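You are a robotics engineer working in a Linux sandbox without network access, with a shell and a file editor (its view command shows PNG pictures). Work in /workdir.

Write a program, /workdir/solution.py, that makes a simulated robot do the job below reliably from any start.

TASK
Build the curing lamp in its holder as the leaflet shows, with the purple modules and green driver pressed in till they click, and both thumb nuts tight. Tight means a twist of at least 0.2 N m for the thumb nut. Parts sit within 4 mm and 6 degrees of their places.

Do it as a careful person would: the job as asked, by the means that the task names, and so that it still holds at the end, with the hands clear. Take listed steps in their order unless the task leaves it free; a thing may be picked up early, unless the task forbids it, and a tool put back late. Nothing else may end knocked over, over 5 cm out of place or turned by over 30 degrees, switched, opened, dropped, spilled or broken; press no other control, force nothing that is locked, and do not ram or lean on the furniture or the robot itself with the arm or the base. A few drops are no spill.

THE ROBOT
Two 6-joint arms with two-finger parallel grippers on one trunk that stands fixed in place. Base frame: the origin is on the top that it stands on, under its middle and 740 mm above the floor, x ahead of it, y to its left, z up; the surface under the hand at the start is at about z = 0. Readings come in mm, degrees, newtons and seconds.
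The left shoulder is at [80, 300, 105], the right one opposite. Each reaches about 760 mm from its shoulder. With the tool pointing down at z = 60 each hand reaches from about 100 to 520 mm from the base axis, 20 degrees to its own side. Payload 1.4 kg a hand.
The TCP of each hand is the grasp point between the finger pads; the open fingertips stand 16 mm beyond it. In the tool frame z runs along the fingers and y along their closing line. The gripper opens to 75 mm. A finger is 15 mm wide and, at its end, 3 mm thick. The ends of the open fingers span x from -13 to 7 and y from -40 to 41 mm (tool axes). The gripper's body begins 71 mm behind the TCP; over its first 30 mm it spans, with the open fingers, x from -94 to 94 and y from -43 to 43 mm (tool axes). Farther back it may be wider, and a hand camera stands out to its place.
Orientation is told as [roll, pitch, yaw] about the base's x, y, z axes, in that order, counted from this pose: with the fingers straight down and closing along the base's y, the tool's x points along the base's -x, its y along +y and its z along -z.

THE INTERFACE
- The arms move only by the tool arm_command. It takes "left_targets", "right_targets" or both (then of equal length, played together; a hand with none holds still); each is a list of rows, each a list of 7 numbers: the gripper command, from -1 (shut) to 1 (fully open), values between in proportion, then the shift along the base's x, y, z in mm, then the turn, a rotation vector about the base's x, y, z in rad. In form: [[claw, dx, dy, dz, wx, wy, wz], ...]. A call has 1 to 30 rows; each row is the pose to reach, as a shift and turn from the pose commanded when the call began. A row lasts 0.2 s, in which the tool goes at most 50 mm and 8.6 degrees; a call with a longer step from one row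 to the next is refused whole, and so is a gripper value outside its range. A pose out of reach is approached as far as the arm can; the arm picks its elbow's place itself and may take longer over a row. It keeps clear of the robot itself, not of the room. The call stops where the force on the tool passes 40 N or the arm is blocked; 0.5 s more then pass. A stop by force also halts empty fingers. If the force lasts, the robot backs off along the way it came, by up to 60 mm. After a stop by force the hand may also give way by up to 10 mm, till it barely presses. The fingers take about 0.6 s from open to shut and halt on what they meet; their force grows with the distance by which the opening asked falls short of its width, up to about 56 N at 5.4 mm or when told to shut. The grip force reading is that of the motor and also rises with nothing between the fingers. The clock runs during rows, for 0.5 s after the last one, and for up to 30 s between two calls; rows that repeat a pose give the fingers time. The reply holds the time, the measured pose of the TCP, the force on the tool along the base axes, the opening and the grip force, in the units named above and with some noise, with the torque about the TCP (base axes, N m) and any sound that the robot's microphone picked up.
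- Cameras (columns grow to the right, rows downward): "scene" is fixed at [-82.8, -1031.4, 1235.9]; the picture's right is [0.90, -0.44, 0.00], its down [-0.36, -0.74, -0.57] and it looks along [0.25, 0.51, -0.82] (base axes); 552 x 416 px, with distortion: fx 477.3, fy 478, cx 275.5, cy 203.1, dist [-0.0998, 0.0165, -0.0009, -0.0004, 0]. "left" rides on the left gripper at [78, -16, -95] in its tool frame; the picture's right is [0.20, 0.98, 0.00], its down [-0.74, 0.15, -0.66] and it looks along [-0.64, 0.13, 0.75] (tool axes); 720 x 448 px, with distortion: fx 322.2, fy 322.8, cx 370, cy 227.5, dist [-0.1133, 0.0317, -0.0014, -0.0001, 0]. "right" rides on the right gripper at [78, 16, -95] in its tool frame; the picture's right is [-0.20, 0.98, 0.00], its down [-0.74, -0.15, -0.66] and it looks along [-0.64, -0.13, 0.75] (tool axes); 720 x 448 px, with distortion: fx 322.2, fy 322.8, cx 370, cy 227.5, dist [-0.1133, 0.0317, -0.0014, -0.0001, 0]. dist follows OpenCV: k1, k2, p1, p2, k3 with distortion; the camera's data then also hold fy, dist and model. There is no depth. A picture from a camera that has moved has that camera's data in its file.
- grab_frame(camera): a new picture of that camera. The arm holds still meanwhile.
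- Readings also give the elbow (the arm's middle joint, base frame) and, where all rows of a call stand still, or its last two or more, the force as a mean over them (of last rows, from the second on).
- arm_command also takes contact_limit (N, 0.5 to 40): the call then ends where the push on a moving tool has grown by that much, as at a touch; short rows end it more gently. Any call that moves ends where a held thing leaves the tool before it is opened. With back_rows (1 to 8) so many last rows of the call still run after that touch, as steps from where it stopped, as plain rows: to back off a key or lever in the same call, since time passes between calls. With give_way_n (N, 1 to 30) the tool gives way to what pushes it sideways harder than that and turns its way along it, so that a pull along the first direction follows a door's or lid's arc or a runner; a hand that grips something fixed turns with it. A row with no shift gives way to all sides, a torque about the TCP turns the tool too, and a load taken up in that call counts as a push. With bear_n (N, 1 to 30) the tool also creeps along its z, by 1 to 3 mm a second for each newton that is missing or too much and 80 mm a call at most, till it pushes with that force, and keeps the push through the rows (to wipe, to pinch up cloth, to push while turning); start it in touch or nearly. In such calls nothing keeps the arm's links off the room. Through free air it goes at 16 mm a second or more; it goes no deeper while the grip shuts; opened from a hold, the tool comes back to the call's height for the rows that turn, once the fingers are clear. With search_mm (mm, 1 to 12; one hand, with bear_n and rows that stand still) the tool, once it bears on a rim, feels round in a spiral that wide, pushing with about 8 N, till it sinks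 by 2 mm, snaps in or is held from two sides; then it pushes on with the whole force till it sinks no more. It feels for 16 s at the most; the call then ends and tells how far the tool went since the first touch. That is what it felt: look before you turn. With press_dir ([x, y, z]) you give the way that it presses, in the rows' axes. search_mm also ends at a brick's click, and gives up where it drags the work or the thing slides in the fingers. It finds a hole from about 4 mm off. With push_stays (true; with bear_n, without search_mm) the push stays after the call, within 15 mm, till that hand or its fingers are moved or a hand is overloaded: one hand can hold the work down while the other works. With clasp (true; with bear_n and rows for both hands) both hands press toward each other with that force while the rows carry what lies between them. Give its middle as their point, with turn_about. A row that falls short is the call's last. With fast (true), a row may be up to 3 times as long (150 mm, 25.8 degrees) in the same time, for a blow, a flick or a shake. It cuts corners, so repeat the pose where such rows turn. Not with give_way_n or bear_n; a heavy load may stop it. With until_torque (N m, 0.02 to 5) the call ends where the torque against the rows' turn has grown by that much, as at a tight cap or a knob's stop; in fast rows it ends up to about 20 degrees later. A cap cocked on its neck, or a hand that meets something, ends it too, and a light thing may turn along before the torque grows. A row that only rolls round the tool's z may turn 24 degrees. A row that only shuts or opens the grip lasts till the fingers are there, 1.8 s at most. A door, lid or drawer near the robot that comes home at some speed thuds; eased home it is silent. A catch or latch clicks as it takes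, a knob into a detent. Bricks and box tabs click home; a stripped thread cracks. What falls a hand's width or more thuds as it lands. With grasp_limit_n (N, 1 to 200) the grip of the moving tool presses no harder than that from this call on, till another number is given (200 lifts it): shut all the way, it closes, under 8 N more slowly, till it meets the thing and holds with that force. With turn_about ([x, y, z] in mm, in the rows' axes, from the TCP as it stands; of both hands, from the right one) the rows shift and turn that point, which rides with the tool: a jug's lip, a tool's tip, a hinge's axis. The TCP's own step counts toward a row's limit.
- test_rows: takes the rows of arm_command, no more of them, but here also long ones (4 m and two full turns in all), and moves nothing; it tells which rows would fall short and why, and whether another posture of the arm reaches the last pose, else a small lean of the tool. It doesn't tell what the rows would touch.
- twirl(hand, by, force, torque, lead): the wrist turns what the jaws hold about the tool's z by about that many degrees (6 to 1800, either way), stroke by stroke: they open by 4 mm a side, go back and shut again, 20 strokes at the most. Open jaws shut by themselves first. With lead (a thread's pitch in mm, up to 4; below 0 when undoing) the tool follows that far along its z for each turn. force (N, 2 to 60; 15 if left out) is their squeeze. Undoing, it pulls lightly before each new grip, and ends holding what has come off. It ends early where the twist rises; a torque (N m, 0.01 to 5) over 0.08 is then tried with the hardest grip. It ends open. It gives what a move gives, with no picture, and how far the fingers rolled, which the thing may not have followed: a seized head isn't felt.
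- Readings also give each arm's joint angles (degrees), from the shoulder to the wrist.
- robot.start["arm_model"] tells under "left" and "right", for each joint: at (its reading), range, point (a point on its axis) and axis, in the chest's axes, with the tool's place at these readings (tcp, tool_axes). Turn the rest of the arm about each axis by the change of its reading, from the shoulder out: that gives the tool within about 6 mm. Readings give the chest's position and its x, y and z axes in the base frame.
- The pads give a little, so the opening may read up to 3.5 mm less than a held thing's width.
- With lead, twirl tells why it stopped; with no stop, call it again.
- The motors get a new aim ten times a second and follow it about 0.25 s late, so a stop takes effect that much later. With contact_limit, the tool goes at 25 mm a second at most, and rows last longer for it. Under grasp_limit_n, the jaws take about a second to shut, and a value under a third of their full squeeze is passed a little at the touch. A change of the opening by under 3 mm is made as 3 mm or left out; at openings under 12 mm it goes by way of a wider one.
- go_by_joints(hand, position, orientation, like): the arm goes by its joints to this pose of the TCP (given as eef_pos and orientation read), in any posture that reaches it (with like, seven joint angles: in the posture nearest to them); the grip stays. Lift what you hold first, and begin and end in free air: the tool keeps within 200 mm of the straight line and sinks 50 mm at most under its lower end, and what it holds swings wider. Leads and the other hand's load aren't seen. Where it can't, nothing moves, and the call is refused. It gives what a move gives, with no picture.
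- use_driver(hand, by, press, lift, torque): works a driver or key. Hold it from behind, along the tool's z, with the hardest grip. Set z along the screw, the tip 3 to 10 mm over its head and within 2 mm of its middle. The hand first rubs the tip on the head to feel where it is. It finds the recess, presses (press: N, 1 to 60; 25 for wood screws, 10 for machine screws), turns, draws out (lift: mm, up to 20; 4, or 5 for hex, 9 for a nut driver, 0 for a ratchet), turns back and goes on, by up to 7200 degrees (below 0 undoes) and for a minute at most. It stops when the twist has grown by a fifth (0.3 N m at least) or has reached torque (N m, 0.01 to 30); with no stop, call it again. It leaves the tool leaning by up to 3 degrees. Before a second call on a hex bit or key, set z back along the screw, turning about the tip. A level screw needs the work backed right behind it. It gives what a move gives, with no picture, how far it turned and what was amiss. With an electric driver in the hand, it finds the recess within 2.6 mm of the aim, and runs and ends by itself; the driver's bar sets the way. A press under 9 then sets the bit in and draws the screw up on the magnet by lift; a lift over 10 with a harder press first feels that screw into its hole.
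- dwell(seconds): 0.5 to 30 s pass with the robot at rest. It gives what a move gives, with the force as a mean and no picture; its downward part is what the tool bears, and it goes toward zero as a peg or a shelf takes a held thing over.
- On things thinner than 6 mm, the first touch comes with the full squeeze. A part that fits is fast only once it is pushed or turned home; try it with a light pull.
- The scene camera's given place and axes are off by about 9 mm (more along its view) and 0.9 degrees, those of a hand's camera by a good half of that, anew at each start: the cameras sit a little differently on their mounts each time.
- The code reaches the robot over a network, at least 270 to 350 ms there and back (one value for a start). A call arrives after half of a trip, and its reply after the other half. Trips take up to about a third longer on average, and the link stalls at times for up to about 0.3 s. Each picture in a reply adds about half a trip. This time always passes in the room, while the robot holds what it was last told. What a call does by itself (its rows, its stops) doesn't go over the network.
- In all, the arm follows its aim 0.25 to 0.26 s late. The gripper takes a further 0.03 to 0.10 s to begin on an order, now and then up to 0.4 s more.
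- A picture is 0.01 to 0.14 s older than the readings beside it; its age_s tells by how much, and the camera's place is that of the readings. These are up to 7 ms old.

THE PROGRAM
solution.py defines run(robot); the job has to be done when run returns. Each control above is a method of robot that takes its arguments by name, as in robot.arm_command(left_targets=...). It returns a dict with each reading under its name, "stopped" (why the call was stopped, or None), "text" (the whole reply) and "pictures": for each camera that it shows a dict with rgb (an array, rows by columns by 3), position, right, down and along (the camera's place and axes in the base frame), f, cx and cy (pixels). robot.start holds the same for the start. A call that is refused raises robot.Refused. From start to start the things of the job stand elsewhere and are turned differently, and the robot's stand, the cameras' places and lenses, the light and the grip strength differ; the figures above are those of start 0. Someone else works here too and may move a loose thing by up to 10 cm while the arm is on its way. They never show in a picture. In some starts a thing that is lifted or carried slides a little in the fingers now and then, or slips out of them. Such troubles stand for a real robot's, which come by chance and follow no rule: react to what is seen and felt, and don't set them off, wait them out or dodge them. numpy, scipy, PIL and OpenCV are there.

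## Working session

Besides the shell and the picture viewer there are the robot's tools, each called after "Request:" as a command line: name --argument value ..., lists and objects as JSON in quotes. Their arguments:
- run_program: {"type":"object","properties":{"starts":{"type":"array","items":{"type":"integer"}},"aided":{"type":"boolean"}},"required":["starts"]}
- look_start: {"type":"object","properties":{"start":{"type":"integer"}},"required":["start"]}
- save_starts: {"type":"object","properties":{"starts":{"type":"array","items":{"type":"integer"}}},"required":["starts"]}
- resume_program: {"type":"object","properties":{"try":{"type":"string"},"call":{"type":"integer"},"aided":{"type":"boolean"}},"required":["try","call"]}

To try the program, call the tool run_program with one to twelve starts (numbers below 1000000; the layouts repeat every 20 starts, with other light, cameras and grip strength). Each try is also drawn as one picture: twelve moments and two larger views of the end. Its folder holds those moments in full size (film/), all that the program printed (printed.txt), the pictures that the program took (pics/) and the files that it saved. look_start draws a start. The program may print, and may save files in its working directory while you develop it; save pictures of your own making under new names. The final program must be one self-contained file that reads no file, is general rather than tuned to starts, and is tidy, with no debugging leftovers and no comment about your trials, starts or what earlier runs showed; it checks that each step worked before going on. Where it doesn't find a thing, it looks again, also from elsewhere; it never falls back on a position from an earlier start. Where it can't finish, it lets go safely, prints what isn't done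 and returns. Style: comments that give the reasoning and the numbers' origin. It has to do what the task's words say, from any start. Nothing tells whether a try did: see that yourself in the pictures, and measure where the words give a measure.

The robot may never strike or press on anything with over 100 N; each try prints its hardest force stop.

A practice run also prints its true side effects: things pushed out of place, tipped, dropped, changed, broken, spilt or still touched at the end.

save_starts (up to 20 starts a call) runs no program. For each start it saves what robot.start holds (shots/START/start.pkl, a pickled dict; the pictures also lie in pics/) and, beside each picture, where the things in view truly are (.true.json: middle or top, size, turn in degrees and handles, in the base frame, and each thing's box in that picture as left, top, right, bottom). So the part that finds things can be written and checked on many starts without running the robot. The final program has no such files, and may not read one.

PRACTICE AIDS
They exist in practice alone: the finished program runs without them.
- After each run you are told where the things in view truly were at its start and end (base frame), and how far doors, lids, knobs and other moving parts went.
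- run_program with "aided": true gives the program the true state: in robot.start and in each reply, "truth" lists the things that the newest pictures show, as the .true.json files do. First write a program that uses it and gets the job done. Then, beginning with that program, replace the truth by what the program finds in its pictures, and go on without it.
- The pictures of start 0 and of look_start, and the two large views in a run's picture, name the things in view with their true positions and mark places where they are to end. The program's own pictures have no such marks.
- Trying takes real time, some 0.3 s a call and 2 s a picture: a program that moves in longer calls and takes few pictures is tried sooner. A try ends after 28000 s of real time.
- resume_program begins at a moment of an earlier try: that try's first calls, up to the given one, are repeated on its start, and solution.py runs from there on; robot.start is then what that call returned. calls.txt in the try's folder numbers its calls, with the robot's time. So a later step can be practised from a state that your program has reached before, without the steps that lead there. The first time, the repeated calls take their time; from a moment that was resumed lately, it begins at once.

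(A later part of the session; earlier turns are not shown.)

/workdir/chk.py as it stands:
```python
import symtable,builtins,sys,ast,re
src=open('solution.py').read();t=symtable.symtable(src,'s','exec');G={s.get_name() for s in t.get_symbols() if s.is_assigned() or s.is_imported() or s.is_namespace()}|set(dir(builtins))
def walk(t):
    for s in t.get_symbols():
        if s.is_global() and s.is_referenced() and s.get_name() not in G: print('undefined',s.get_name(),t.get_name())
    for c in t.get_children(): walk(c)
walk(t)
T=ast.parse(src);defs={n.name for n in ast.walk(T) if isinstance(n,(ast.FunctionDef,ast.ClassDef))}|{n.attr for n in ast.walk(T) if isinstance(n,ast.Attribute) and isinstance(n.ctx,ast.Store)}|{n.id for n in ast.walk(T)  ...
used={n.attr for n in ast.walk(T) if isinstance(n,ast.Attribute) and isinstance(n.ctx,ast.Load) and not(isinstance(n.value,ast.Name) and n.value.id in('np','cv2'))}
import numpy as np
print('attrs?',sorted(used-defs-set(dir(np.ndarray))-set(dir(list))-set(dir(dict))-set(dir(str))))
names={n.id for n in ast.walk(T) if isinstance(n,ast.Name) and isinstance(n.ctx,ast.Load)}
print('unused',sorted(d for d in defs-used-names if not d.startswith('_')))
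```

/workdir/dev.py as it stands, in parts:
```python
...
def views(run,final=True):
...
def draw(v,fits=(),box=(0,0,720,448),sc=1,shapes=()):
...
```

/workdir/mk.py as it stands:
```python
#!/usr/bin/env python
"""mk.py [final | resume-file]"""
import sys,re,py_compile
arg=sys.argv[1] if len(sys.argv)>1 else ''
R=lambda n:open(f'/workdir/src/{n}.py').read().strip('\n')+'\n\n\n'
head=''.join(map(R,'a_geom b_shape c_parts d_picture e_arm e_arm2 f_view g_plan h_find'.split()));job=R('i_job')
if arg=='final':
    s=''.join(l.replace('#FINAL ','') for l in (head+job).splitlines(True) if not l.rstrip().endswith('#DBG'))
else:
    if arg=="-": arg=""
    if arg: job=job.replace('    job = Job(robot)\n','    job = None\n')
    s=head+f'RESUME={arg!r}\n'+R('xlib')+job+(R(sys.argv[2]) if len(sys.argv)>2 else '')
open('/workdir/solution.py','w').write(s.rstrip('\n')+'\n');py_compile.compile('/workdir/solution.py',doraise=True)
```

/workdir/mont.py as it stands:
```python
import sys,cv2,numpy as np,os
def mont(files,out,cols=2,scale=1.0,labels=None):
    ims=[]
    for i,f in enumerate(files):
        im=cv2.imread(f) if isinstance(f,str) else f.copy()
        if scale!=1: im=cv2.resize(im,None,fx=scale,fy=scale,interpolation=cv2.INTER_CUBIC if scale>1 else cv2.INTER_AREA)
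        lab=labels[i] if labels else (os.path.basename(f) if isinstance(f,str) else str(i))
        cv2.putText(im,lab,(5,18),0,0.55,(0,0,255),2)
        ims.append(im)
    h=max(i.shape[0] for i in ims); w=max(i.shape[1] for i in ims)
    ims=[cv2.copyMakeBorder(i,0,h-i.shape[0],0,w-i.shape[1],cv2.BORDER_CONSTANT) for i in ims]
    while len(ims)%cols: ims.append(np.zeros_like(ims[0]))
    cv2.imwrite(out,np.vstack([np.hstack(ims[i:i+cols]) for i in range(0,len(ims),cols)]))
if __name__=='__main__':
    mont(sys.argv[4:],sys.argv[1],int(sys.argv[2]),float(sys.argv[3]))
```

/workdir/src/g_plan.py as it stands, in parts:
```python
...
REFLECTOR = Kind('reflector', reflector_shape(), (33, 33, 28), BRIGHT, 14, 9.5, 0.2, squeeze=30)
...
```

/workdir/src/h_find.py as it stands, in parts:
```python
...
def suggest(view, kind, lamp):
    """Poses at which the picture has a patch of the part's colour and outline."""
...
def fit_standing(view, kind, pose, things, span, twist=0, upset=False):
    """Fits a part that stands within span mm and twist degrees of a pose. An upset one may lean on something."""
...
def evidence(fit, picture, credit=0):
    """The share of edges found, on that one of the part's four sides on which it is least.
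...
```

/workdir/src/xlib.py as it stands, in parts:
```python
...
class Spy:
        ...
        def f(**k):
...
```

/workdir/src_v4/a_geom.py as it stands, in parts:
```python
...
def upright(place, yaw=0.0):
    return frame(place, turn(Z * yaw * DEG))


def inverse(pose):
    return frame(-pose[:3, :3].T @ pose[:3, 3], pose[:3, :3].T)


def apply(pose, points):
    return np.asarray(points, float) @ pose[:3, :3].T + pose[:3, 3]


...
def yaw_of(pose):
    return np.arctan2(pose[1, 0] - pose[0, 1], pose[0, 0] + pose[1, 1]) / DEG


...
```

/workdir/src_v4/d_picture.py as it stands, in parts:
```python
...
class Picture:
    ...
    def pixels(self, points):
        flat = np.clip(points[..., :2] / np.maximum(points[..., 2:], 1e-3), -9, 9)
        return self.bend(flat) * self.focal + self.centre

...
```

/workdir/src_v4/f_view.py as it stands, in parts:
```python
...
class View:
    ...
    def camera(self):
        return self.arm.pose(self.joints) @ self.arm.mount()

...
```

View /workdir/runs/053_start409/film.png

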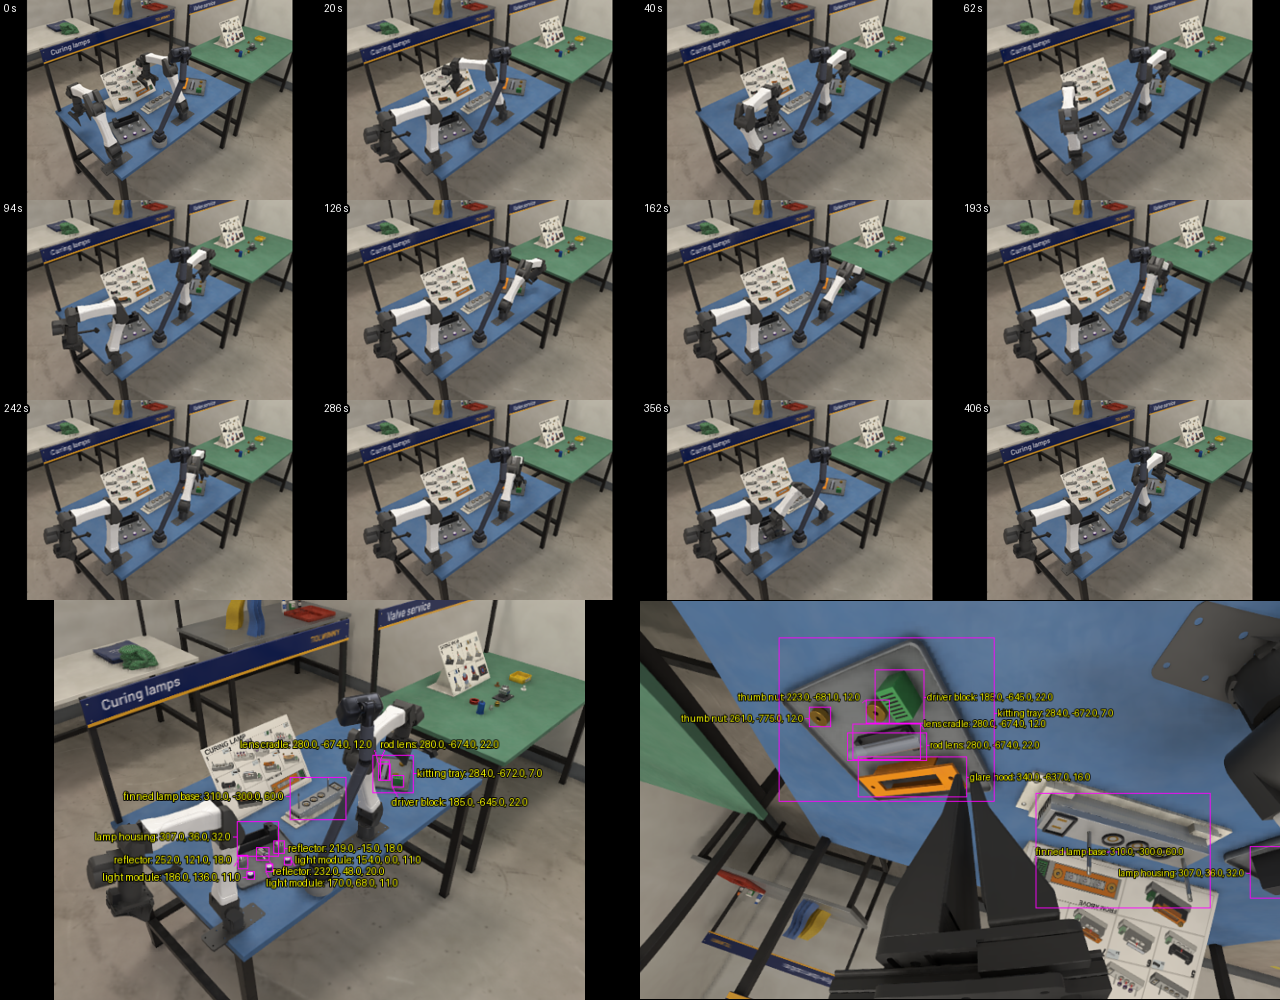

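```bash
cd /workdir; cat > t68.py <<'E'
from dev import *
V=views('053_start409')
v=V[-1]
print(v.call,[ (k['name'],k['centre'],k['tilt']) for k in v.truth if k['name']=='reflector'])
print([p[:3,3] for p in suggest(v,REFLECTOR,v.lamp)])
pose=upright((234,48,5),0)
fits=[fit_standing(v,o,pose,[v.lamp],12,180) for o in [REFLECTOR]+REFLECTOR.toppled]
print([(f.share,f.count,evidence(f,v.picture),(v.camera()@f.pose)[:3,3],yaw_of(v.camera()@f.pose)) for f in fits])
c=v.picture.pixels(apply(inverse(v.camera()),[(234,48,20)]))[0].astype(int)
box=(c[0]-60,c[1]-50,c[0]+60,c[1]+50)
cv2.imwrite('o.png',np.vstack([np.hstack([draw(v,[],box,4),draw(v,fits[1:2],box,4)]),np.hstack([draw(v,fits[0:1],box,4),draw(v,fits[2:],box,4)])]))
E
python t68.py
```

```text
Traceback (most recent call last):
  File "/workdir/t68.py", line 2, in <module>
    V=views('053_start409')
  File "/workdir/dev.py", line 15, in views
    if 'arm_model' not in start or len(start.get('pictures',{}))<3: start=log(sorted(glob.glob('/workdir/runs/*_'+run.split('_')[1]))[0].split('/')[-1])[0][1]
                                                                          ~~~^^^^^^^^^^^^^^^^^^^^^^^^^^^^^^^^^^^^^^^^^^^^^^^^^^^^^^^^^^^^^^^^^^^^^^^^^^^
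  File "/workdir/dev.py", line 12, in log
    def log(run): return pickle.load(open(glob.glob(f'/workdir/runs/{run}*')[-1]+'/log.pkl','rb'))
                                     ~~~~^^^^^^^^^^^^^^^^^^^^^^^^^^^^^^^^^^^^^^^^^^^^^^^^^^^^^^^^
FileNotFoundError: [Errno 2] No such file or directory: '/workdir/runs/049_start409/log.pkl'
```

View /workdir/o.png

```text
The path /workdir/o.png does not exist. Please provide a valid path.
```

```bash
cd /workdir; sed -i "s#sorted(glob.glob('/workdir/runs/\*_'+run.split('_')\[1\]))\[0\].split('/')\[-1\]#sorted(glob.glob('/workdir/runs/*_'+run.split('_')[1]+'/log.pkl'))[0].split('/')[-2]#" dev.py; python t68.py
```

```text
125 [('reflector', [252.0, 121.0, 18.0], 0), ('reflector', [232.0, 48.0, 20.0], 90), ('reflector', [219.0, -15.0, 18.0], 0)]
[array([255.5, 124.5,   4. ]), array([240.5,  57. ,   4. ]), array([257.,  45.,   4.]), array([237.5,  36. ,   4. ]), array([ 266. , -157.5,    4. ]), array([239., -27.,   4.]), array([ 507.5, -136.5,    4. ]), array([297.5,  39. ,   4. ]), array([ 434., -156.,    4.]), array([ 434., -102.,    4.]), array([296., -15.,   4.]), array([ 495.5, -156. ,    4. ])]
[(0.4125874125874126, 59, np.float64(0.24), array([237.69,  49.52,   4.15]), np.float64(-6.91240828487444e-07)), (0.7115384615384616, 37, np.float64(0.0), array([235.49,  48.83,   5.17]), np.float64(0.2907524909619913)), (0.4230769230769231, 22, np.float64(0.0), array([233.68,  42.94,   4.6 ]), np.float64(1.8359877622655409e-07))]
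```

View /workdir/o.png

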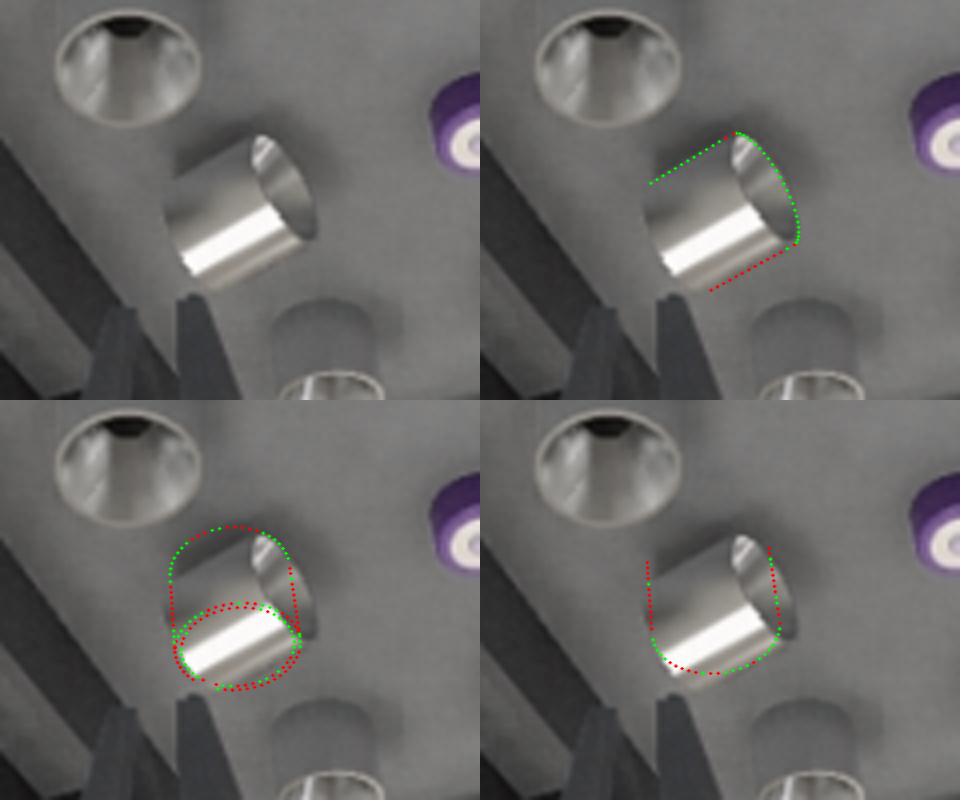

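```bash
cd /workdir; rm -rf src_toppled; cp -r src src_toppled; cp src_v4/*.py src/; ./mk.py final; md5sum solution.py final_d.py; python chk.py; awk 'length>120' solution.py | wc -l
```

```text
0b7fe77d9422613153f10fe6f0be66b5  solution.py
0b7fe77d9422613153f10fe6f0be66b5  final_d.py
attrs? ['Refused', 'as_euler', 'as_matrix', 'as_rotvec', 'equations', 'from_euler', 'from_matrix', 'grab_frame', 'inv', 'matrix_rank', 'neighbors', 'norm', 'simplices']
unused ['run']
0
```

Request:
run_program --starts '[600,601,602,603,604,605,606,607,608,609,610,611]'

```text
start 600: the program ran to its end; ended at 1173 s after 473 calls; force stops 0; side effects: none; picture: runs/054_start600/film.png
truly, at the start (base frame, mm): reflector middle [297.0, 132.0, 18.0], turned -109.0 degrees; reflector middle [275.0, 66.0, 18.0], turned -109.0 degrees; reflector middle [252.0, -1.0, 18.0], turned -109.0 degrees; lamp housing middle [345.0, 42.0, 32.0], turned -109.0 degrees; rod lens middle [322.0, -670.0, 22.0], turned 1.0 degrees; glare hood middle [393.0, -669.0, 16.0], turned -89.0 degrees; light module middle [234.0, 154.0, 11.0], turned -109.0 degrees; light module middle [211.0, 87.0, 11.0], turned -109.0 degrees; light module middle [189.0, 21.0, 11.0], turned -109.0 degrees; thumb nut middle [252.0, -677.0, 12.0], turned -89.0 degrees; thumb nut middle [254.0, -747.0, 12.0], turned -89.0 degrees; driver block middle [255.0, -597.0, 22.0], turned -89.0 degrees; finned lamp base middle [310.0, -300.0, 60.0], turned -90.0 degrees; leaflet middle [618.0, -400.0, 133.0], turned -76.0 degrees; kitting tray middle [282.0, 63.0, 7.0], turned -109.0 degrees; lens cradle middle [322.0, -670.0, 12.0], turned -89.0 degrees
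truly, at the end (base frame, mm): reflector middle [311.0, -314.0, 65.0], turned 180.0 degrees; reflector middle [310.0, -274.0, 65.0], turned 176.0 degrees; reflector middle [311.0, -234.0, 65.0], turned -176.0 degrees; lamp housing middle [312.0, -274.0, 74.0], turned -90.0 degrees; rod lens middle [312.0, -275.0, 92.0], turned 0.0 degrees; glare hood middle [312.0, -273.0, 95.0], turned 90.0 degrees; light module middle [311.0, -234.0, 53.0], turned -95.0 degrees; light module middle [311.0, -314.0, 53.0], turned -168.0 degrees; light module middle [311.0, -274.0, 53.0], turned -139.0 degrees; thumb nut middle [311.0, -352.0, 115.0], turned -130.0 degrees; thumb nut middle [311.0, -196.0, 115.0], turned 98.0 degrees; driver block middle [311.0, -399.0, 64.0], turned 90.0 degrees; lens cradle middle [322.0, -670.0, 12.0], turned -89.0 degrees; kitting tray middle [327.0, -670.0, 7.0], turned -89.0 degrees; finned lamp base middle [311.0, -299.0, 60.0], turned -90.0 degrees
Done: 4 clicks heard, nuts tightened to 0.42 0.38 N m

start 601: the program ran to its end; ended at 1074 s after 442 calls; force stops 0; side effects: none; picture: runs/054_start601/film.png
truly, at the start (base frame, mm): reflector middle [244.0, 84.0, 18.0], turned -60.0 degrees; reflector middle [279.0, 24.0, 18.0], turned -60.0 degrees; reflector middle [314.0, -37.0, 18.0], turned -60.0 degrees; lamp housing middle [343.0, 61.0, 32.0], turned -60.0 degrees; rod lens middle [279.0, -649.0, 22.0], turned -2.0 degrees; glare hood middle [350.0, -652.0, 16.0], turned -93.0 degrees; light module middle [186.0, 51.0, 11.0], turned -60.0 degrees; light module middle [221.0, -10.0, 11.0], turned -60.0 degrees; light module middle [256.0, -71.0, 11.0], turned -60.0 degrees; thumb nut middle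 [209.0, -650.0, 12.0], turned -93.0 degrees; thumb nut middle [206.0, -720.0, 12.0], turned -93.0 degrees; driver block middle [218.0, -571.0, 22.0], turned -93.0 degrees; finned lamp base middle [310.0, -300.0, 60.0], turned -90.0 degrees; leaflet middle [604.0, -257.0, 133.0], turned -89.0 degrees; kitting tray middle [286.0, 28.0, 7.0], turned -60.0 degrees; lens cradle middle [279.0, -649.0, 12.0], turned -93.0 degrees
truly, at the end (base frame, mm): reflector middle [311.0, -275.0, 65.0], turned -166.0 degrees; reflector middle [311.0, -315.0, 65.0], turned -120.0 degrees; reflector middle [311.0, -235.0, 65.0], turned -107.0 degrees; lamp housing middle [312.0, -276.0, 74.0], turned -90.0 degrees; rod lens middle [311.0, -275.0, 92.0], turned 0.0 degrees; glare hood middle [311.0, -276.0, 95.0], turned 90.0 degrees; light module middle [311.0, -315.0, 53.0], turned -120.0 degrees; light module middle [311.0, -275.0, 53.0], turned -90.0 degrees; light module middle [311.0, -235.0, 53.0], turned -76.0 degrees; thumb nut middle [311.0, -353.0, 116.0], turned -24.0 degrees; thumb nut middle [311.0, -197.0, 115.0], turned -105.0 degrees; driver block middle [311.0, -400.0, 64.0], turned 89.0 degrees; lens cradle middle [279.0, -649.0, 12.0], turned -93.0 degrees; kitting tray middle [284.0, -649.0, 7.0], turned -93.0 degrees; finned lamp base middle [311.0, -300.0, 60.0], turned -90.0 degrees
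Done: 4 clicks heard, nuts tightened to 0.39 0.37 N m

start 602: the program ran to its end; ended at 1139 s after 473 calls; force stops 0; side effects: none; picture: runs/054_start602/film.png
truly, at the start (base frame, mm): reflector middle [331.0, 313.0, 18.0], turned -106.0 degrees; reflector middle [311.0, 246.0, 18.0], turned -106.0 degrees; reflector middle [292.0, 179.0, 18.0], turned -106.0 degrees; lamp housing middle [382.0, 225.0, 32.0], turned -106.0 degrees; rod lens middle [307.0, -425.0, 22.0], turned -14.0 degrees; glare hood middle [376.0, -443.0, 16.0], turned -104.0 degrees; light module middle [267.0, 332.0, 11.0], turned -106.0 degrees; light module middle [247.0, 265.0, 11.0], turned -106.0 degrees; light module middle [227.0, 198.0, 11.0], turned -106.0 degrees; thumb nut middle [238.0, -413.0, 12.0], turned -104.0 degrees; thumb nut middle [221.0, -481.0, 12.0], turned -104.0 degrees; driver block middle [262.0, -337.0, 22.0], turned -104.0 degrees; kitting tray middle [319.0, 244.0, 7.0], turned -106.0 degrees; lens cradle middle [307.0, -425.0, 12.0], turned -104.0 degrees; kitting tray middle [312.0, -427.0, 7.0], turned -104.0 degrees; finned lamp base middle [310.0, -100.0, 60.0], turned -90.0 degrees
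truly, at the end (base frame, mm): lamp housing middle [311.0, -75.0, 74.0], turned 90.0 degrees; rod lens middle [311.0, -74.0, 92.0], turned 0.0 degrees; glare hood middle [311.0, -74.0, 95.0], turned -90.0 degrees; thumb nut middle [311.0, 4.0, 115.0], turned -135.0 degrees; thumb nut middle [311.0, -152.0, 115.0], turned -132.0 degrees; driver block middle [311.0, -199.0, 64.0], turned -90.0 degrees; lens cradle middle [306.0, -425.0, 12.0], turned -104.0 degrees; kitting tray middle [312.0, -427.0, 7.0], turned -104.0 degrees; kitting tray middle [319.0, 244.0, 7.0], turned -106.0 degrees
Done: 4 clicks heard, nuts tightened to 0.38 0.38 N m

start 603: the program ran to its end; ended at 1098 s after 444 calls; force stops 0; side effects: none; picture: runs/054_start603/film.png
truly, at the start (base frame, mm): reflector middle [266.0, 125.0, 18.0], turned -71.0 degrees; reflector middle [288.0, 58.0, 18.0], turned -71.0 degrees; reflector middle [310.0, -8.0, 18.0], turned -71.0 degrees; lamp housing middle [358.0, 82.0, 32.0], turned -71.0 degrees; rod lens middle [272.0, -625.0, 22.0], turned -23.0 degrees; glare hood middle [337.0, -653.0, 16.0], turned -113.0 degrees; light module middle [202.0, 104.0, 11.0], turned -71.0 degrees; light module middle [225.0, 37.0, 11.0], turned -71.0 degrees; light module middle [247.0, -29.0, 11.0], turned -71.0 degrees; thumb nut middle [205.0, -602.0, 12.0], turned -113.0 degrees; thumb nut middle [178.0, -667.0, 12.0], turned -113.0 degrees; driver block middle [241.0, -531.0, 22.0], turned -113.0 degrees; finned lamp base middle [310.0, -300.0, 60.0], turned -90.0 degrees; leaflet middle [615.0, -311.0, 133.0], turned -79.0 degrees; kitting tray middle [296.0, 61.0, 7.0], turned -71.0 degrees; lens cradle middle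 [272.0, -625.0, 12.0], turned -113.0 degrees
truly, at the end (base frame, mm): reflector middle [311.0, -234.0, 65.0], turned -162.0 degrees; reflector middle [310.0, -313.0, 65.0], turned -116.0 degrees; reflector middle [311.0, -274.0, 65.0], turned -147.0 degrees; lamp housing middle [311.0, -274.0, 74.0], turned -90.0 degrees; rod lens middle [311.0, -275.0, 92.0], turned -178.0 degrees; glare hood middle [310.0, -275.0, 95.0], turned 90.0 degrees; light module middle [310.0, -234.0, 53.0], turned -86.0 degrees; light module middle [310.0, -314.0, 53.0], turned -116.0 degrees; light module middle [310.0, -274.0, 53.0], turned -86.0 degrees; thumb nut middle [311.0, -196.0, 115.0], turned -131.0 degrees; thumb nut middle [310.0, -352.0, 115.0], turned -136.0 degrees; driver block middle [310.0, -399.0, 64.0], turned -90.0 degrees; lens cradle middle [270.0, -625.0, 12.0], turned -114.0 degrees; kitting tray middle [276.0, -627.0, 7.0], turned -113.0 degrees; finned lamp base middle [310.0, -299.0, 60.0], turned -90.0 degrees
Done: 4 clicks heard, nuts tightened to 0.4 0.37 N m

start 604: the program ran to its end; ended at 1185 s after 487 calls; force stops 0; side effects: none; picture: runs/054_start604/film.png
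truly, at the start (base frame, mm): reflector middle [315.0, 379.0, 18.0], turned -103.0 degrees; reflector middle [299.0, 311.0, 18.0], turned -103.0 degrees; reflector middle [282.0, 243.0, 18.0], turned -103.0 degrees; lamp housing middle [371.0, 294.0, 32.0], turned -103.0 degrees; rod lens middle [308.0, -360.0, 22.0], turned 3.0 degrees; glare hood middle [379.0, -356.0, 16.0], turned -87.0 degrees; light module middle [250.0, 395.0, 11.0], turned -103.0 degrees; light module middle [234.0, 327.0, 11.0], turned -103.0 degrees; light module middle [217.0, 259.0, 11.0], turned -103.0 degrees; thumb nut middle [239.0, -368.0, 12.0], turned -87.0 degrees; thumb nut middle [242.0, -438.0, 12.0], turned -87.0 degrees; driver block middle [240.0, -288.0, 22.0], turned -87.0 degrees; kitting tray middle [306.0, 309.0, 7.0], turned -103.0 degrees; lens cradle middle [308.0, -360.0, 12.0], turned -87.0 degrees; kitting tray middle [313.0, -360.0, 7.0], turned -87.0 degrees; leaflet middle [629.0, -113.0, 133.0], turned -75.0 degrees
truly, at the end (base frame, mm): lamp housing middle [311.0, 24.0, 74.0], turned 90.0 degrees; rod lens middle [311.0, 26.0, 92.0], turned 180.0 degrees; glare hood middle [310.0, 25.0, 95.0], turned -90.0 degrees; thumb nut middle [311.0, 103.0, 115.0], turned -149.0 degrees; thumb nut middle [310.0, -53.0, 115.0], turned -146.0 degrees; driver block middle [310.0, -100.0, 64.0], turned -90.0 degrees; lens cradle middle [308.0, -360.0, 12.0], turned -87.0 degrees; kitting tray middle [313.0, -360.0, 7.0], turned -87.0 degrees; kitting tray middle [306.0, 309.0, 7.0], turned -103.0 degrees
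Done: 4 clicks heard, nuts tightened to 0.38 0.38 N m

start 605: the program ran to its end; ended at 1129 s after 453 calls; force stops 0; side effects: none; picture: runs/054_start605/film.png
truly, at the start (base frame, mm): reflector middle [349.0, 441.0, 18.0], turned -93.0 degrees; reflector middle [346.0, 371.0, 18.0], turned -93.0 degrees; reflector middle [343.0, 302.0, 18.0], turned -93.0 degrees; lamp housing middle [420.0, 368.0, 32.0], turned -93.0 degrees; rod lens middle [287.0, -325.0, 22.0], turned -18.0 degrees; glare hood middle [354.0, -347.0, 16.0], turned -108.0 degrees; light module middle [282.0, 445.0, 11.0], turned -93.0 degrees; light module middle [279.0, 375.0, 11.0], turned -93.0 degrees; light module middle [276.0, 305.0, 11.0], turned -93.0 degrees; thumb nut middle [218.0, -308.0, 12.0], turned -108.0 degrees; thumb nut middle [197.0, -375.0, 12.0], turned -108.0 degrees; driver block middle [248.0, -234.0, 22.0], turned -108.0 degrees; kitting tray middle [354.0, 371.0, 7.0], turned -93.0 degrees; lens cradle middle [287.0, -325.0, 12.0], turned -108.0 degrees; kitting tray middle [291.0, -326.0, 7.0], turned -108.0 degrees; leaflet middle [600.0, -140.0, 133.0], turned -78.0 degrees
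truly, at the end (base frame, mm): lamp housing middle [311.0, 25.0, 74.0], turned 90.0 degrees; rod lens middle [311.0, 24.0, 92.0], turned 0.0 degrees; glare hood middle [310.0, 24.0, 95.0], turned -90.0 degrees; thumb nut middle [311.0, 103.0, 115.0], turned 150.0 degrees; thumb nut middle [311.0, -53.0, 115.0], turned -165.0 degrees; driver block middle [311.0, -100.0, 64.0], turned -90.0 degrees; lens cradle middle [287.0, -325.0, 12.0], turned -108.0 degrees; kitting tray middle [291.0, -326.0, 7.0], turned -108.0 degrees; kitting tray middle [354.0, 371.0, 7.0], turned -93.0 degrees
Done: 4 clicks heard, nuts tightened to 0.37 0.46 N m

start 606: the program ran to its end; ended at 1094 s after 442 calls; force stops 0; side effects: none; picture: runs/054_start606/film.png
truly, at the start (base frame, mm): reflector middle [257.0, 104.0, 18.0], turned -69.0 degrees; reflector middle [282.0, 39.0, 18.0], turned -69.0 degrees; reflector middle [307.0, -27.0, 18.0], turned -69.0 degrees; lamp housing middle [351.0, 65.0, 32.0], turned -69.0 degrees; rod lens middle [271.0, -613.0, 22.0], turned -1.0 degrees; glare hood middle [342.0, -615.0, 16.0], turned -91.0 degrees; light module middle [195.0, 80.0, 11.0], turned -69.0 degrees; light module middle [219.0, 15.0, 11.0], turned -69.0 degrees; light module middle [244.0, -51.0, 11.0], turned -69.0 degrees; thumb nut middle [201.0, -617.0, 12.0], turned -91.0 degrees; thumb nut middle [199.0, -687.0, 12.0], turned -91.0 degrees; driver block middle [207.0, -537.0, 22.0], turned -91.0 degrees; finned lamp base middle [310.0, -300.0, 60.0], turned -90.0 degrees; leaflet middle [642.0, -352.0, 133.0], turned -90.0 degrees; kitting tray middle [290.0, 41.0, 7.0], turned -69.0 degrees; lens cradle middle [271.0, -613.0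, 12.0], turned -91.0 degrees
truly, at the end (base frame, mm): reflector middle [311.0, -313.0, 65.0], turned -166.0 degrees; reflector middle [311.0, -274.0, 65.0], turned -129.0 degrees; reflector middle [311.0, -234.0, 65.0], turned -143.0 degrees; lamp housing middle [310.0, -275.0, 74.0], turned -90.0 degrees; rod lens middle [310.0, -274.0, 92.0], turned -180.0 degrees; glare hood middle [312.0, -275.0, 96.0], turned 90.0 degrees; light module middle [311.0, -234.0, 53.0], turned -99.0 degrees; light module middle [310.0, -314.0, 53.0], turned -128.0 degrees; light module middle [311.0, -274.0, 53.0], turned -129.0 degrees; thumb nut middle [310.0, -352.0, 116.0], turned -40.0 degrees; thumb nut middle [311.0, -196.0, 116.0], turned 9.0 degrees; driver block middle [310.0, -399.0, 64.0], turned -90.0 degrees; lens cradle middle [271.0, -613.0, 12.0], turned -91.0 degrees; kitting tray middle [276.0, -613.0, 7.0], turned -91.0 degrees; finned lamp base middle [310.0, -299.0, 60.0], turned -90.0 degrees
Done: 4 clicks heard, nuts tightened to 0.51 0.36 N m

start 607: the program ran to its end; ended at 1058 s after 432 calls; force stops 0; side effects: none; picture: runs/054_start607/film.png
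truly, at the start (base frame, mm): reflector middle [227.0, 71.0, 18.0], turned -69.0 degrees; reflector middle [252.0, 6.0, 18.0], turned -69.0 degrees; reflector middle [278.0, -59.0, 18.0], turned -69.0 degrees; lamp housing middle [321.0, 33.0, 32.0], turned -69.0 degrees; rod lens middle [287.0, -637.0, 22.0], turned -27.0 degrees; glare hood middle [350.0, -670.0, 16.0], turned -117.0 degrees; light module middle [164.0, 47.0, 11.0], turned -69.0 degrees; light module middle [190.0, -18.0, 11.0], turned -69.0 degrees; light module middle [215.0, -84.0, 11.0], turned -69.0 degrees; thumb nut middle [223.0, -610.0, 12.0], turned -117.0 degrees; thumb nut middle [191.0, -672.0, 12.0], turned -117.0 degrees; driver block middle [264.0, -541.0, 22.0], turned -117.0 degrees; finned lamp base middle [310.0, -300.0, 60.0], turned -90.0 degrees; leaflet middle [620.0, -396.0, 133.0], turned -103.0 degrees; kitting tray middle [260.0, 9.0, 7.0], turned -69.0 degrees; lens cradle middle [287.0, -637.0, 12.0], turned -117.0 degrees
truly, at the end (base frame, mm): reflector middle [312.0, -314.0, 65.0], turned -114.0 degrees; reflector middle [311.0, -234.0, 65.0], turned -145.0 degrees; lamp housing middle [311.0, -275.0, 74.0], turned -90.0 degrees; rod lens middle [311.0, -274.0, 92.0], turned -178.0 degrees; glare hood middle [312.0, -274.0, 95.0], turned -90.0 degrees; light module middle [311.0, -234.0, 53.0], turned -100.0 degrees; light module middle [311.0, -314.0, 53.0], turned -129.0 degrees; thumb nut middle [311.0, -196.0, 115.0], turned -128.0 degrees; thumb nut middle [311.0, -352.0, 115.0], turned -142.0 degrees; driver block middle [311.0, -399.0, 64.0], turned -90.0 degrees; lens cradle middle [286.0, -637.0, 12.0], turned -117.0 degrees; kitting tray middle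 [292.0, -639.0, 7.0], turned -117.0 degrees; finned lamp base middle [311.0, -299.0, 60.0], turned -90.0 degrees
Done: 4 clicks heard, nuts tightened to 0.36 0.36 N m

start 608: the program ran to its end; ended at 1152 s after 453 calls; force stops 0; side effects: none; picture: runs/054_start608/film.png
truly, at the start (base frame, mm): reflector middle [325.0, 128.0, 18.0], turned -90.0 degrees; reflector middle [325.0, 58.0, 18.0], turned -90.0 degrees; reflector middle [325.0, -12.0, 18.0], turned -90.0 degrees; lamp housing middle [399.0, 58.0, 32.0], turned -90.0 degrees; rod lens middle [248.0, -657.0, 22.0], turned 29.0 degrees; glare hood middle [311.0, -623.0, 16.0], turned -61.0 degrees; light module middle [258.0, 128.0, 11.0], turned -90.0 degrees; light module middle [258.0, 58.0, 11.0], turned -90.0 degrees; light module middle [258.0, -12.0, 11.0], turned -90.0 degrees; thumb nut middle [189.0, -695.0, 12.0], turned -61.0 degrees; thumb nut middle [223.0, -756.0, 12.0], turned -61.0 degrees; driver block middle [155.0, -622.0, 22.0], turned -61.0 degrees; finned lamp base middle [310.0, -300.0, 60.0], turned -90.0 degrees; leaflet middle [621.0, -207.0, 133.0], turned -94.0 degrees; kitting tray middle [333.0, 58.0, 7.0], turned -90.0 degrees; kitting tray middle [253.0, -655.0, 7.0], turned -61.0 degrees
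truly, at the end (base frame, mm): reflector middle [310.0, -234.0, 65.0], turned 179.0 degrees; reflector middle [311.0, -314.0, 65.0], turned -122.0 degrees; lamp housing middle [311.0, -275.0, 74.0], turned -90.0 degrees; rod lens middle [312.0, -277.0, 92.0], turned 0.0 degrees; glare hood middle [311.0, -275.0, 95.0], turned 90.0 degrees; light module middle [311.0, -234.0, 53.0], turned -152.0 degrees; light module middle [310.0, -314.0, 53.0], turned -136.0 degrees; light module middle [310.0, -274.0, 53.0], turned -93.0 degrees; thumb nut middle [310.0, -352.0, 115.0], turned -93.0 degrees; thumb nut middle [311.0, -196.0, 115.0], turned -64.0 degrees; driver block middle [309.0, -399.0, 64.0], turned -91.0 degrees; lens cradle middle [248.0, -657.0, 12.0], turned -61.0 degrees; kitting tray middle [253.0, -655.0, 7.0], turned -61.0 degrees; finned lamp base middle [310.0, -299.0, 60.0], turned -90.0 degrees
Done: 4 clicks heard, nuts tightened to 0.43 0.48 N m

start 609: the program ran to its end; ended at 1248 s after 474 calls; force stops 0; side effects: none; picture: runs/054_start609/film.png
truly, at the start (base frame, mm): reflector middle [252.0, 121.0, 18.0], turned -103.0 degrees; reflector middle [235.0, 53.0, 18.0], turned -103.0 degrees; reflector middle [219.0, -16.0, 18.0], turned -103.0 degrees; lamp housing middle [308.0, 36.0, 32.0], turned -103.0 degrees; rod lens middle [280.0, -674.0, 22.0], turned 32.0 degrees; glare hood middle [340.0, -637.0, 16.0], turned -58.0 degrees; light module middle [186.0, 136.0, 11.0], turned -103.0 degrees; light module middle [170.0, 68.0, 11.0], turned -103.0 degrees; light module middle [154.0, 0.0, 11.0], turned -103.0 degrees; thumb nut middle [223.0, -715.0, 12.0], turned -58.0 degrees; thumb nut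 middle [260.0, -775.0, 12.0], turned -58.0 degrees; driver block middle [185.0, -645.0, 22.0], turned -58.0 degrees; finned lamp base middle [310.0, -300.0, 60.0], turned -90.0 degrees; leaflet middle [550.0, -192.0, 133.0], turned -90.0 degrees; kitting tray middle [243.0, 51.0, 7.0], turned -103.0 degrees; kitting tray middle [284.0, -672.0, 7.0], turned -58.0 degrees
truly, at the end (base frame, mm): reflector middle [311.0, -274.0, 65.0], turned -179.0 degrees; reflector middle [311.0, -313.0, 65.0], turned 165.0 degrees; reflector middle [311.0, -233.0, 65.0], turned -165.0 degrees; lamp housing middle [312.0, -275.0, 74.0], turned -90.0 degrees; rod lens middle [313.0, -276.0, 92.0], turned -179.0 degrees; glare hood middle [311.0, -275.0, 95.0], turned 90.0 degrees; light module middle [311.0, -234.0, 53.0], turned -163.0 degrees; thumb nut middle [311.0, -352.0, 115.0], turned -91.0 degrees; thumb nut middle [311.0, -196.0, 115.0], turned -48.0 degrees; driver block middle [311.0, -399.0, 64.0], turned 90.0 degrees; lens cradle middle [280.0, -674.0, 12.0], turned -58.0 degrees; kitting tray middle [284.0, -672.0, 7.0], turned -58.0 degrees; finned lamp base middle [311.0, -299.0, 60.0], turned -90.0 degrees
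Done: 4 clicks heard, nuts tightened to 0.47 0.4 N m

start 610: the program ran to its end; ended at 1044 s after 428 calls; force stops 0; side effects: none; picture: runs/054_start610/film.png
truly, at the start (base frame, mm): reflector middle [238.0, 72.0, 18.0], turned -81.0 degrees; reflector middle [248.0, 3.0, 18.0], turned -81.0 degrees; reflector middle [259.0, -66.0, 18.0], turned -81.0 degrees; lamp housing middle [321.0, 14.0, 32.0], turned -81.0 degrees; rod lens middle [308.0, -663.0, 22.0], turned 14.0 degrees; glare hood middle [377.0, -646.0, 16.0], turned -76.0 degrees; light module middle [171.0, 62.0, 11.0], turned -81.0 degrees; light module middle [182.0, -7.0, 11.0], turned -81.0 degrees; light module middle [192.0, -76.0, 11.0], turned -81.0 degrees; thumb nut middle [241.0, -684.0, 12.0], turned -76.0 degrees; thumb nut middle [257.0, -752.0, 12.0], turned -76.0 degrees; driver block middle [227.0, -605.0, 22.0], turned -76.0 degrees; finned lamp base middle [310.0, -300.0, 60.0], turned -90.0 degrees; leaflet middle [586.0, -238.0, 133.0], turned -93.0 degrees; kitting tray middle [256.0, 4.0, 7.0], turned -81.0 degrees; kitting tray middle [312.0, -661.0, 7.0], turned -76.0 degrees
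truly, at the end (base frame, mm): reflector middle [311.0, -314.0, 65.0], turned -172.0 degrees; reflector middle [311.0, -274.0, 65.0], turned -112.0 degrees; reflector middle [311.0, -234.0, 65.0], turned -158.0 degrees; lamp housing middle [311.0, -274.0, 74.0], turned -90.0 degrees; rod lens middle [312.0, -274.0, 92.0], turned 0.0 degrees; glare hood middle [312.0, -275.0, 96.0], turned 90.0 degrees; light module middle [311.0, -314.0, 53.0], turned -143.0 degrees; light module middle [311.0, -274.0, 53.0], turned -113.0 degrees; light module middle [311.0, -234.0, 53.0], turned -113.0 degrees; thumb nut middle [311.0, -352.0, 116.0], turned -6.0 degrees; thumb nut middle [311.0, -196.0, 116.0], turned -39.0 degrees; driver block middle [311.0, -399.0, 64.0], turned 90.0 degrees; lens cradle middle [308.0, -663.0, 12.0], turned -76.0 degrees; kitting tray middle [312.0, -661.0, 7.0], turned -76.0 degrees; finned lamp base middle [311.0, -299.0, 60.0], turned -90.0 degrees
Done: 4 clicks heard, nuts tightened to 0.39 0.37 N m

start 611: the program ran to its end; ended at 1185 s after 476 calls; force stops 0; side effects: none; picture: runs/054_start611/film.png
truly, at the start (base frame, mm): reflector middle [242.0, 71.0, 18.0], turned -65.0 degrees; reflector middle [272.0, 8.0, 18.0], turned -65.0 degrees; reflector middle [302.0, -55.0, 18.0], turned -65.0 degrees; lamp housing middle [339.0, 39.0, 32.0], turned -65.0 degrees; rod lens middle [368.0, -641.0, 22.0], turned 1.0 degrees; glare hood middle [439.0, -640.0, 16.0], turned -89.0 degrees; light module middle [181.0, 42.0, 11.0], turned -65.0 degrees; light module middle [211.0, -21.0, 11.0], turned -65.0 degrees; light module middle [241.0, -84.0, 11.0], turned -65.0 degrees; driver block middle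 [302.0, -567.0, 22.0], turned -89.0 degrees; finned lamp base middle [310.0, -300.0, 60.0], turned -90.0 degrees; leaflet middle [646.0, -242.0, 133.0], turned -93.0 degrees; kitting tray middle [279.0, 11.0, 7.0], turned -65.0 degrees; lens cradle middle [368.0, -641.0, 12.0], turned -89.0 degrees; kitting tray middle [373.0, -641.0, 7.0], turned -89.0 degrees
truly, at the end (base frame, mm): reflector middle [311.0, -273.0, 65.0], turned -155.0 degrees; reflector middle [312.0, -314.0, 65.0], turned -126.0 degrees; reflector middle [312.0, -234.0, 65.0], turned -94.0 degrees; lamp housing middle [312.0, -275.0, 74.0], turned -90.0 degrees; rod lens middle [311.0, -276.0, 92.0], turned 0.0 degrees; glare hood middle [311.0, -274.0, 95.0], turned 90.0 degrees; light module middle [311.0, -314.0, 53.0], turned -126.0 degrees; light module middle [311.0, -274.0, 53.0], turned -96.0 degrees; light module middle [311.0, -234.0, 53.0], turned -81.0 degrees; thumb nut middle [311.0, -352.0, 115.0], turned -157.0 degrees; thumb nut middle [311.0, -196.0, 115.0], turned -165.0 degrees; driver block middle [311.0, -399.0, 64.0], turned -90.0 degrees; lens cradle middle [368.0, -641.0, 12.0], turned -89.0 degrees; finned lamp base middle [311.0, -299.0, 60.0], turned -90.0 degrees; kitting tray middle [373.0, -641.0, 7.0], turned -89.0 degrees
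Done: 4 clicks heard, nuts tightened to 0.39 0.39 N m
```

```bash
cd /workdir; cat ov.sh; ls runs/054_start602/pics | wc -l; ls runs/054_start602/pics | sed -n '60,70p'; ls runs/054_start602/film
```

```text
#!/bin/sh
for d in runs/$1_*; do e=$(grep -E "^(NOT|AGAIN|PUT|LOST|SNAG|BAD|REPLAN|NO WAY|SURVEY|REFUSED|SEARCH|RIGHT)" $d/say.txt | cut -d' ' -f1-2 | sort | uniq -c | tr -s ' ' | tr '\n' ';'); echo "${d#runs/} snaps $(grep -c '^press [0-9]* True' $d/say.txt) tight $(grep '^tight' $d/say.txt | awk '{if($2>0.35)printf "%s ",$2}')|$e"; done; grep -H -E "^(LOST|PUT|BAD|SNAG|NOT SEATED)" runs/$1_*/say.txt | cut -c6-200
172
118_left.png
121_left.json
121_left.png
136_left.json
136_left.png
140_right.json
140_right.png
144_right.json
144_right.png
150_right.json
150_right.png
00_0s.png
01_41s.png
02_109s.png
03_153s.png
04_195s.png
05_277s.png
06_347s.png
07_493s.png
08_625s.png
09_865s.png
10_1017s.png
11_1139s.png
```

View /workdir/runs/054_start604/film.png

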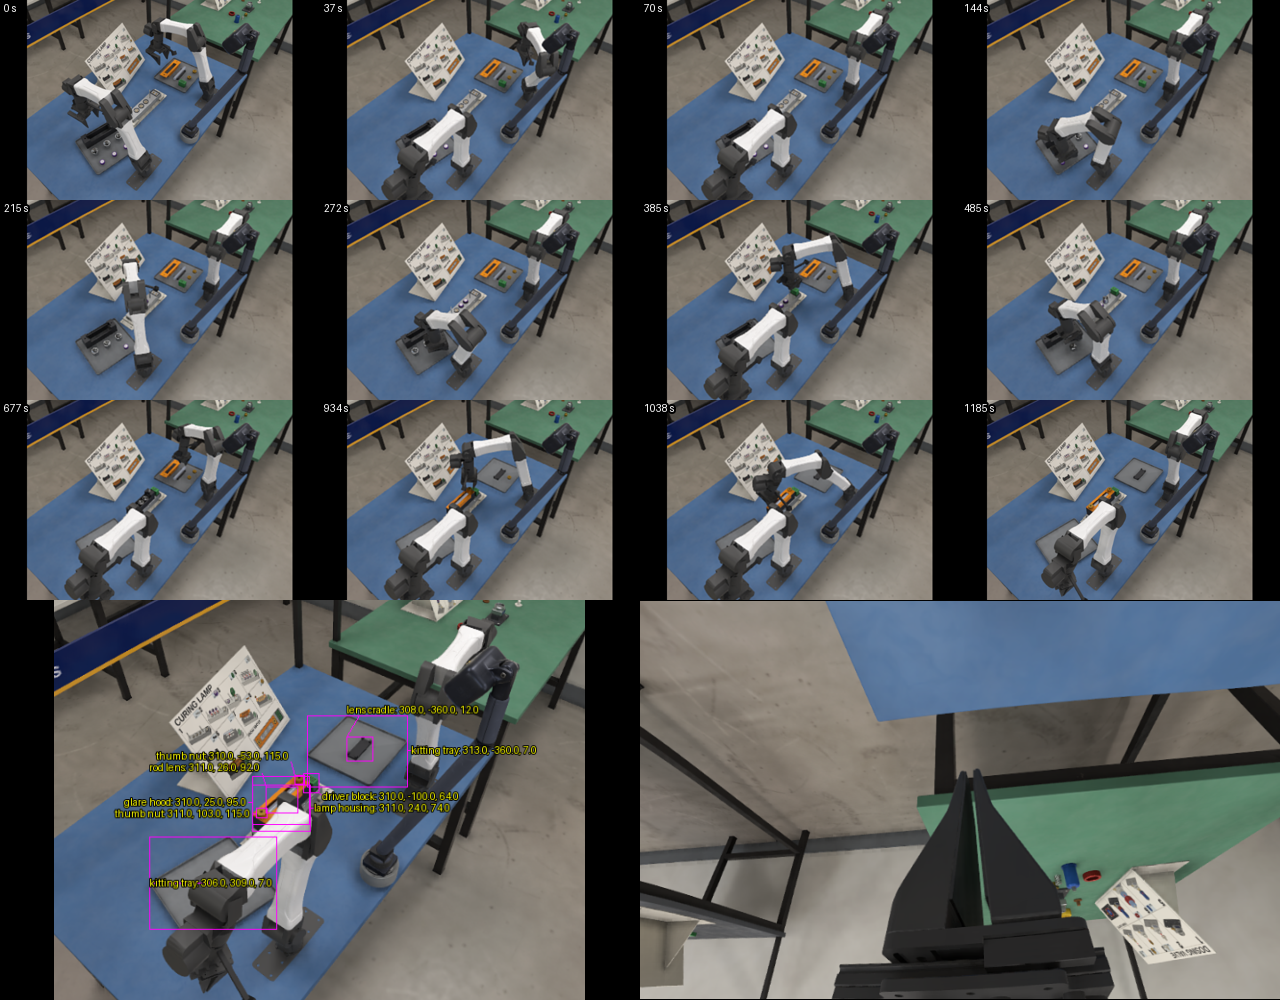

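```bash
cd /workdir; cat > t69.py <<'E'
import glob,cv2,numpy as np,json,re
rows=[]
for s in (602,604,605,607,608,609):
    d=f'runs/054_start{s}'
    P=sorted((p for p in glob.glob(d+'/pics/*.png') if 'scene' not in p),key=lambda p:int(p.split('/')[-1].split('_')[0]))
    # last picture sequence: choose those over the lamp, ordered, and take the ones around the housing step
    n=len(P)
    idx=[n-k for k in (31,29,27,25)]
    ims=[]
    for i in idx:
        im=cv2.resize(cv2.imread(P[i]),(360,224));cv2.putText(im,f'{s} {P[i].split("/")[-1]}',(4,14),0,.45,(0,255,255),1);ims.append(im)
    rows.append(np.hstack(ims))
cv2.imwrite('o.png',np.vstack(rows))
E
python t69.py
```

```text
(no output)
```

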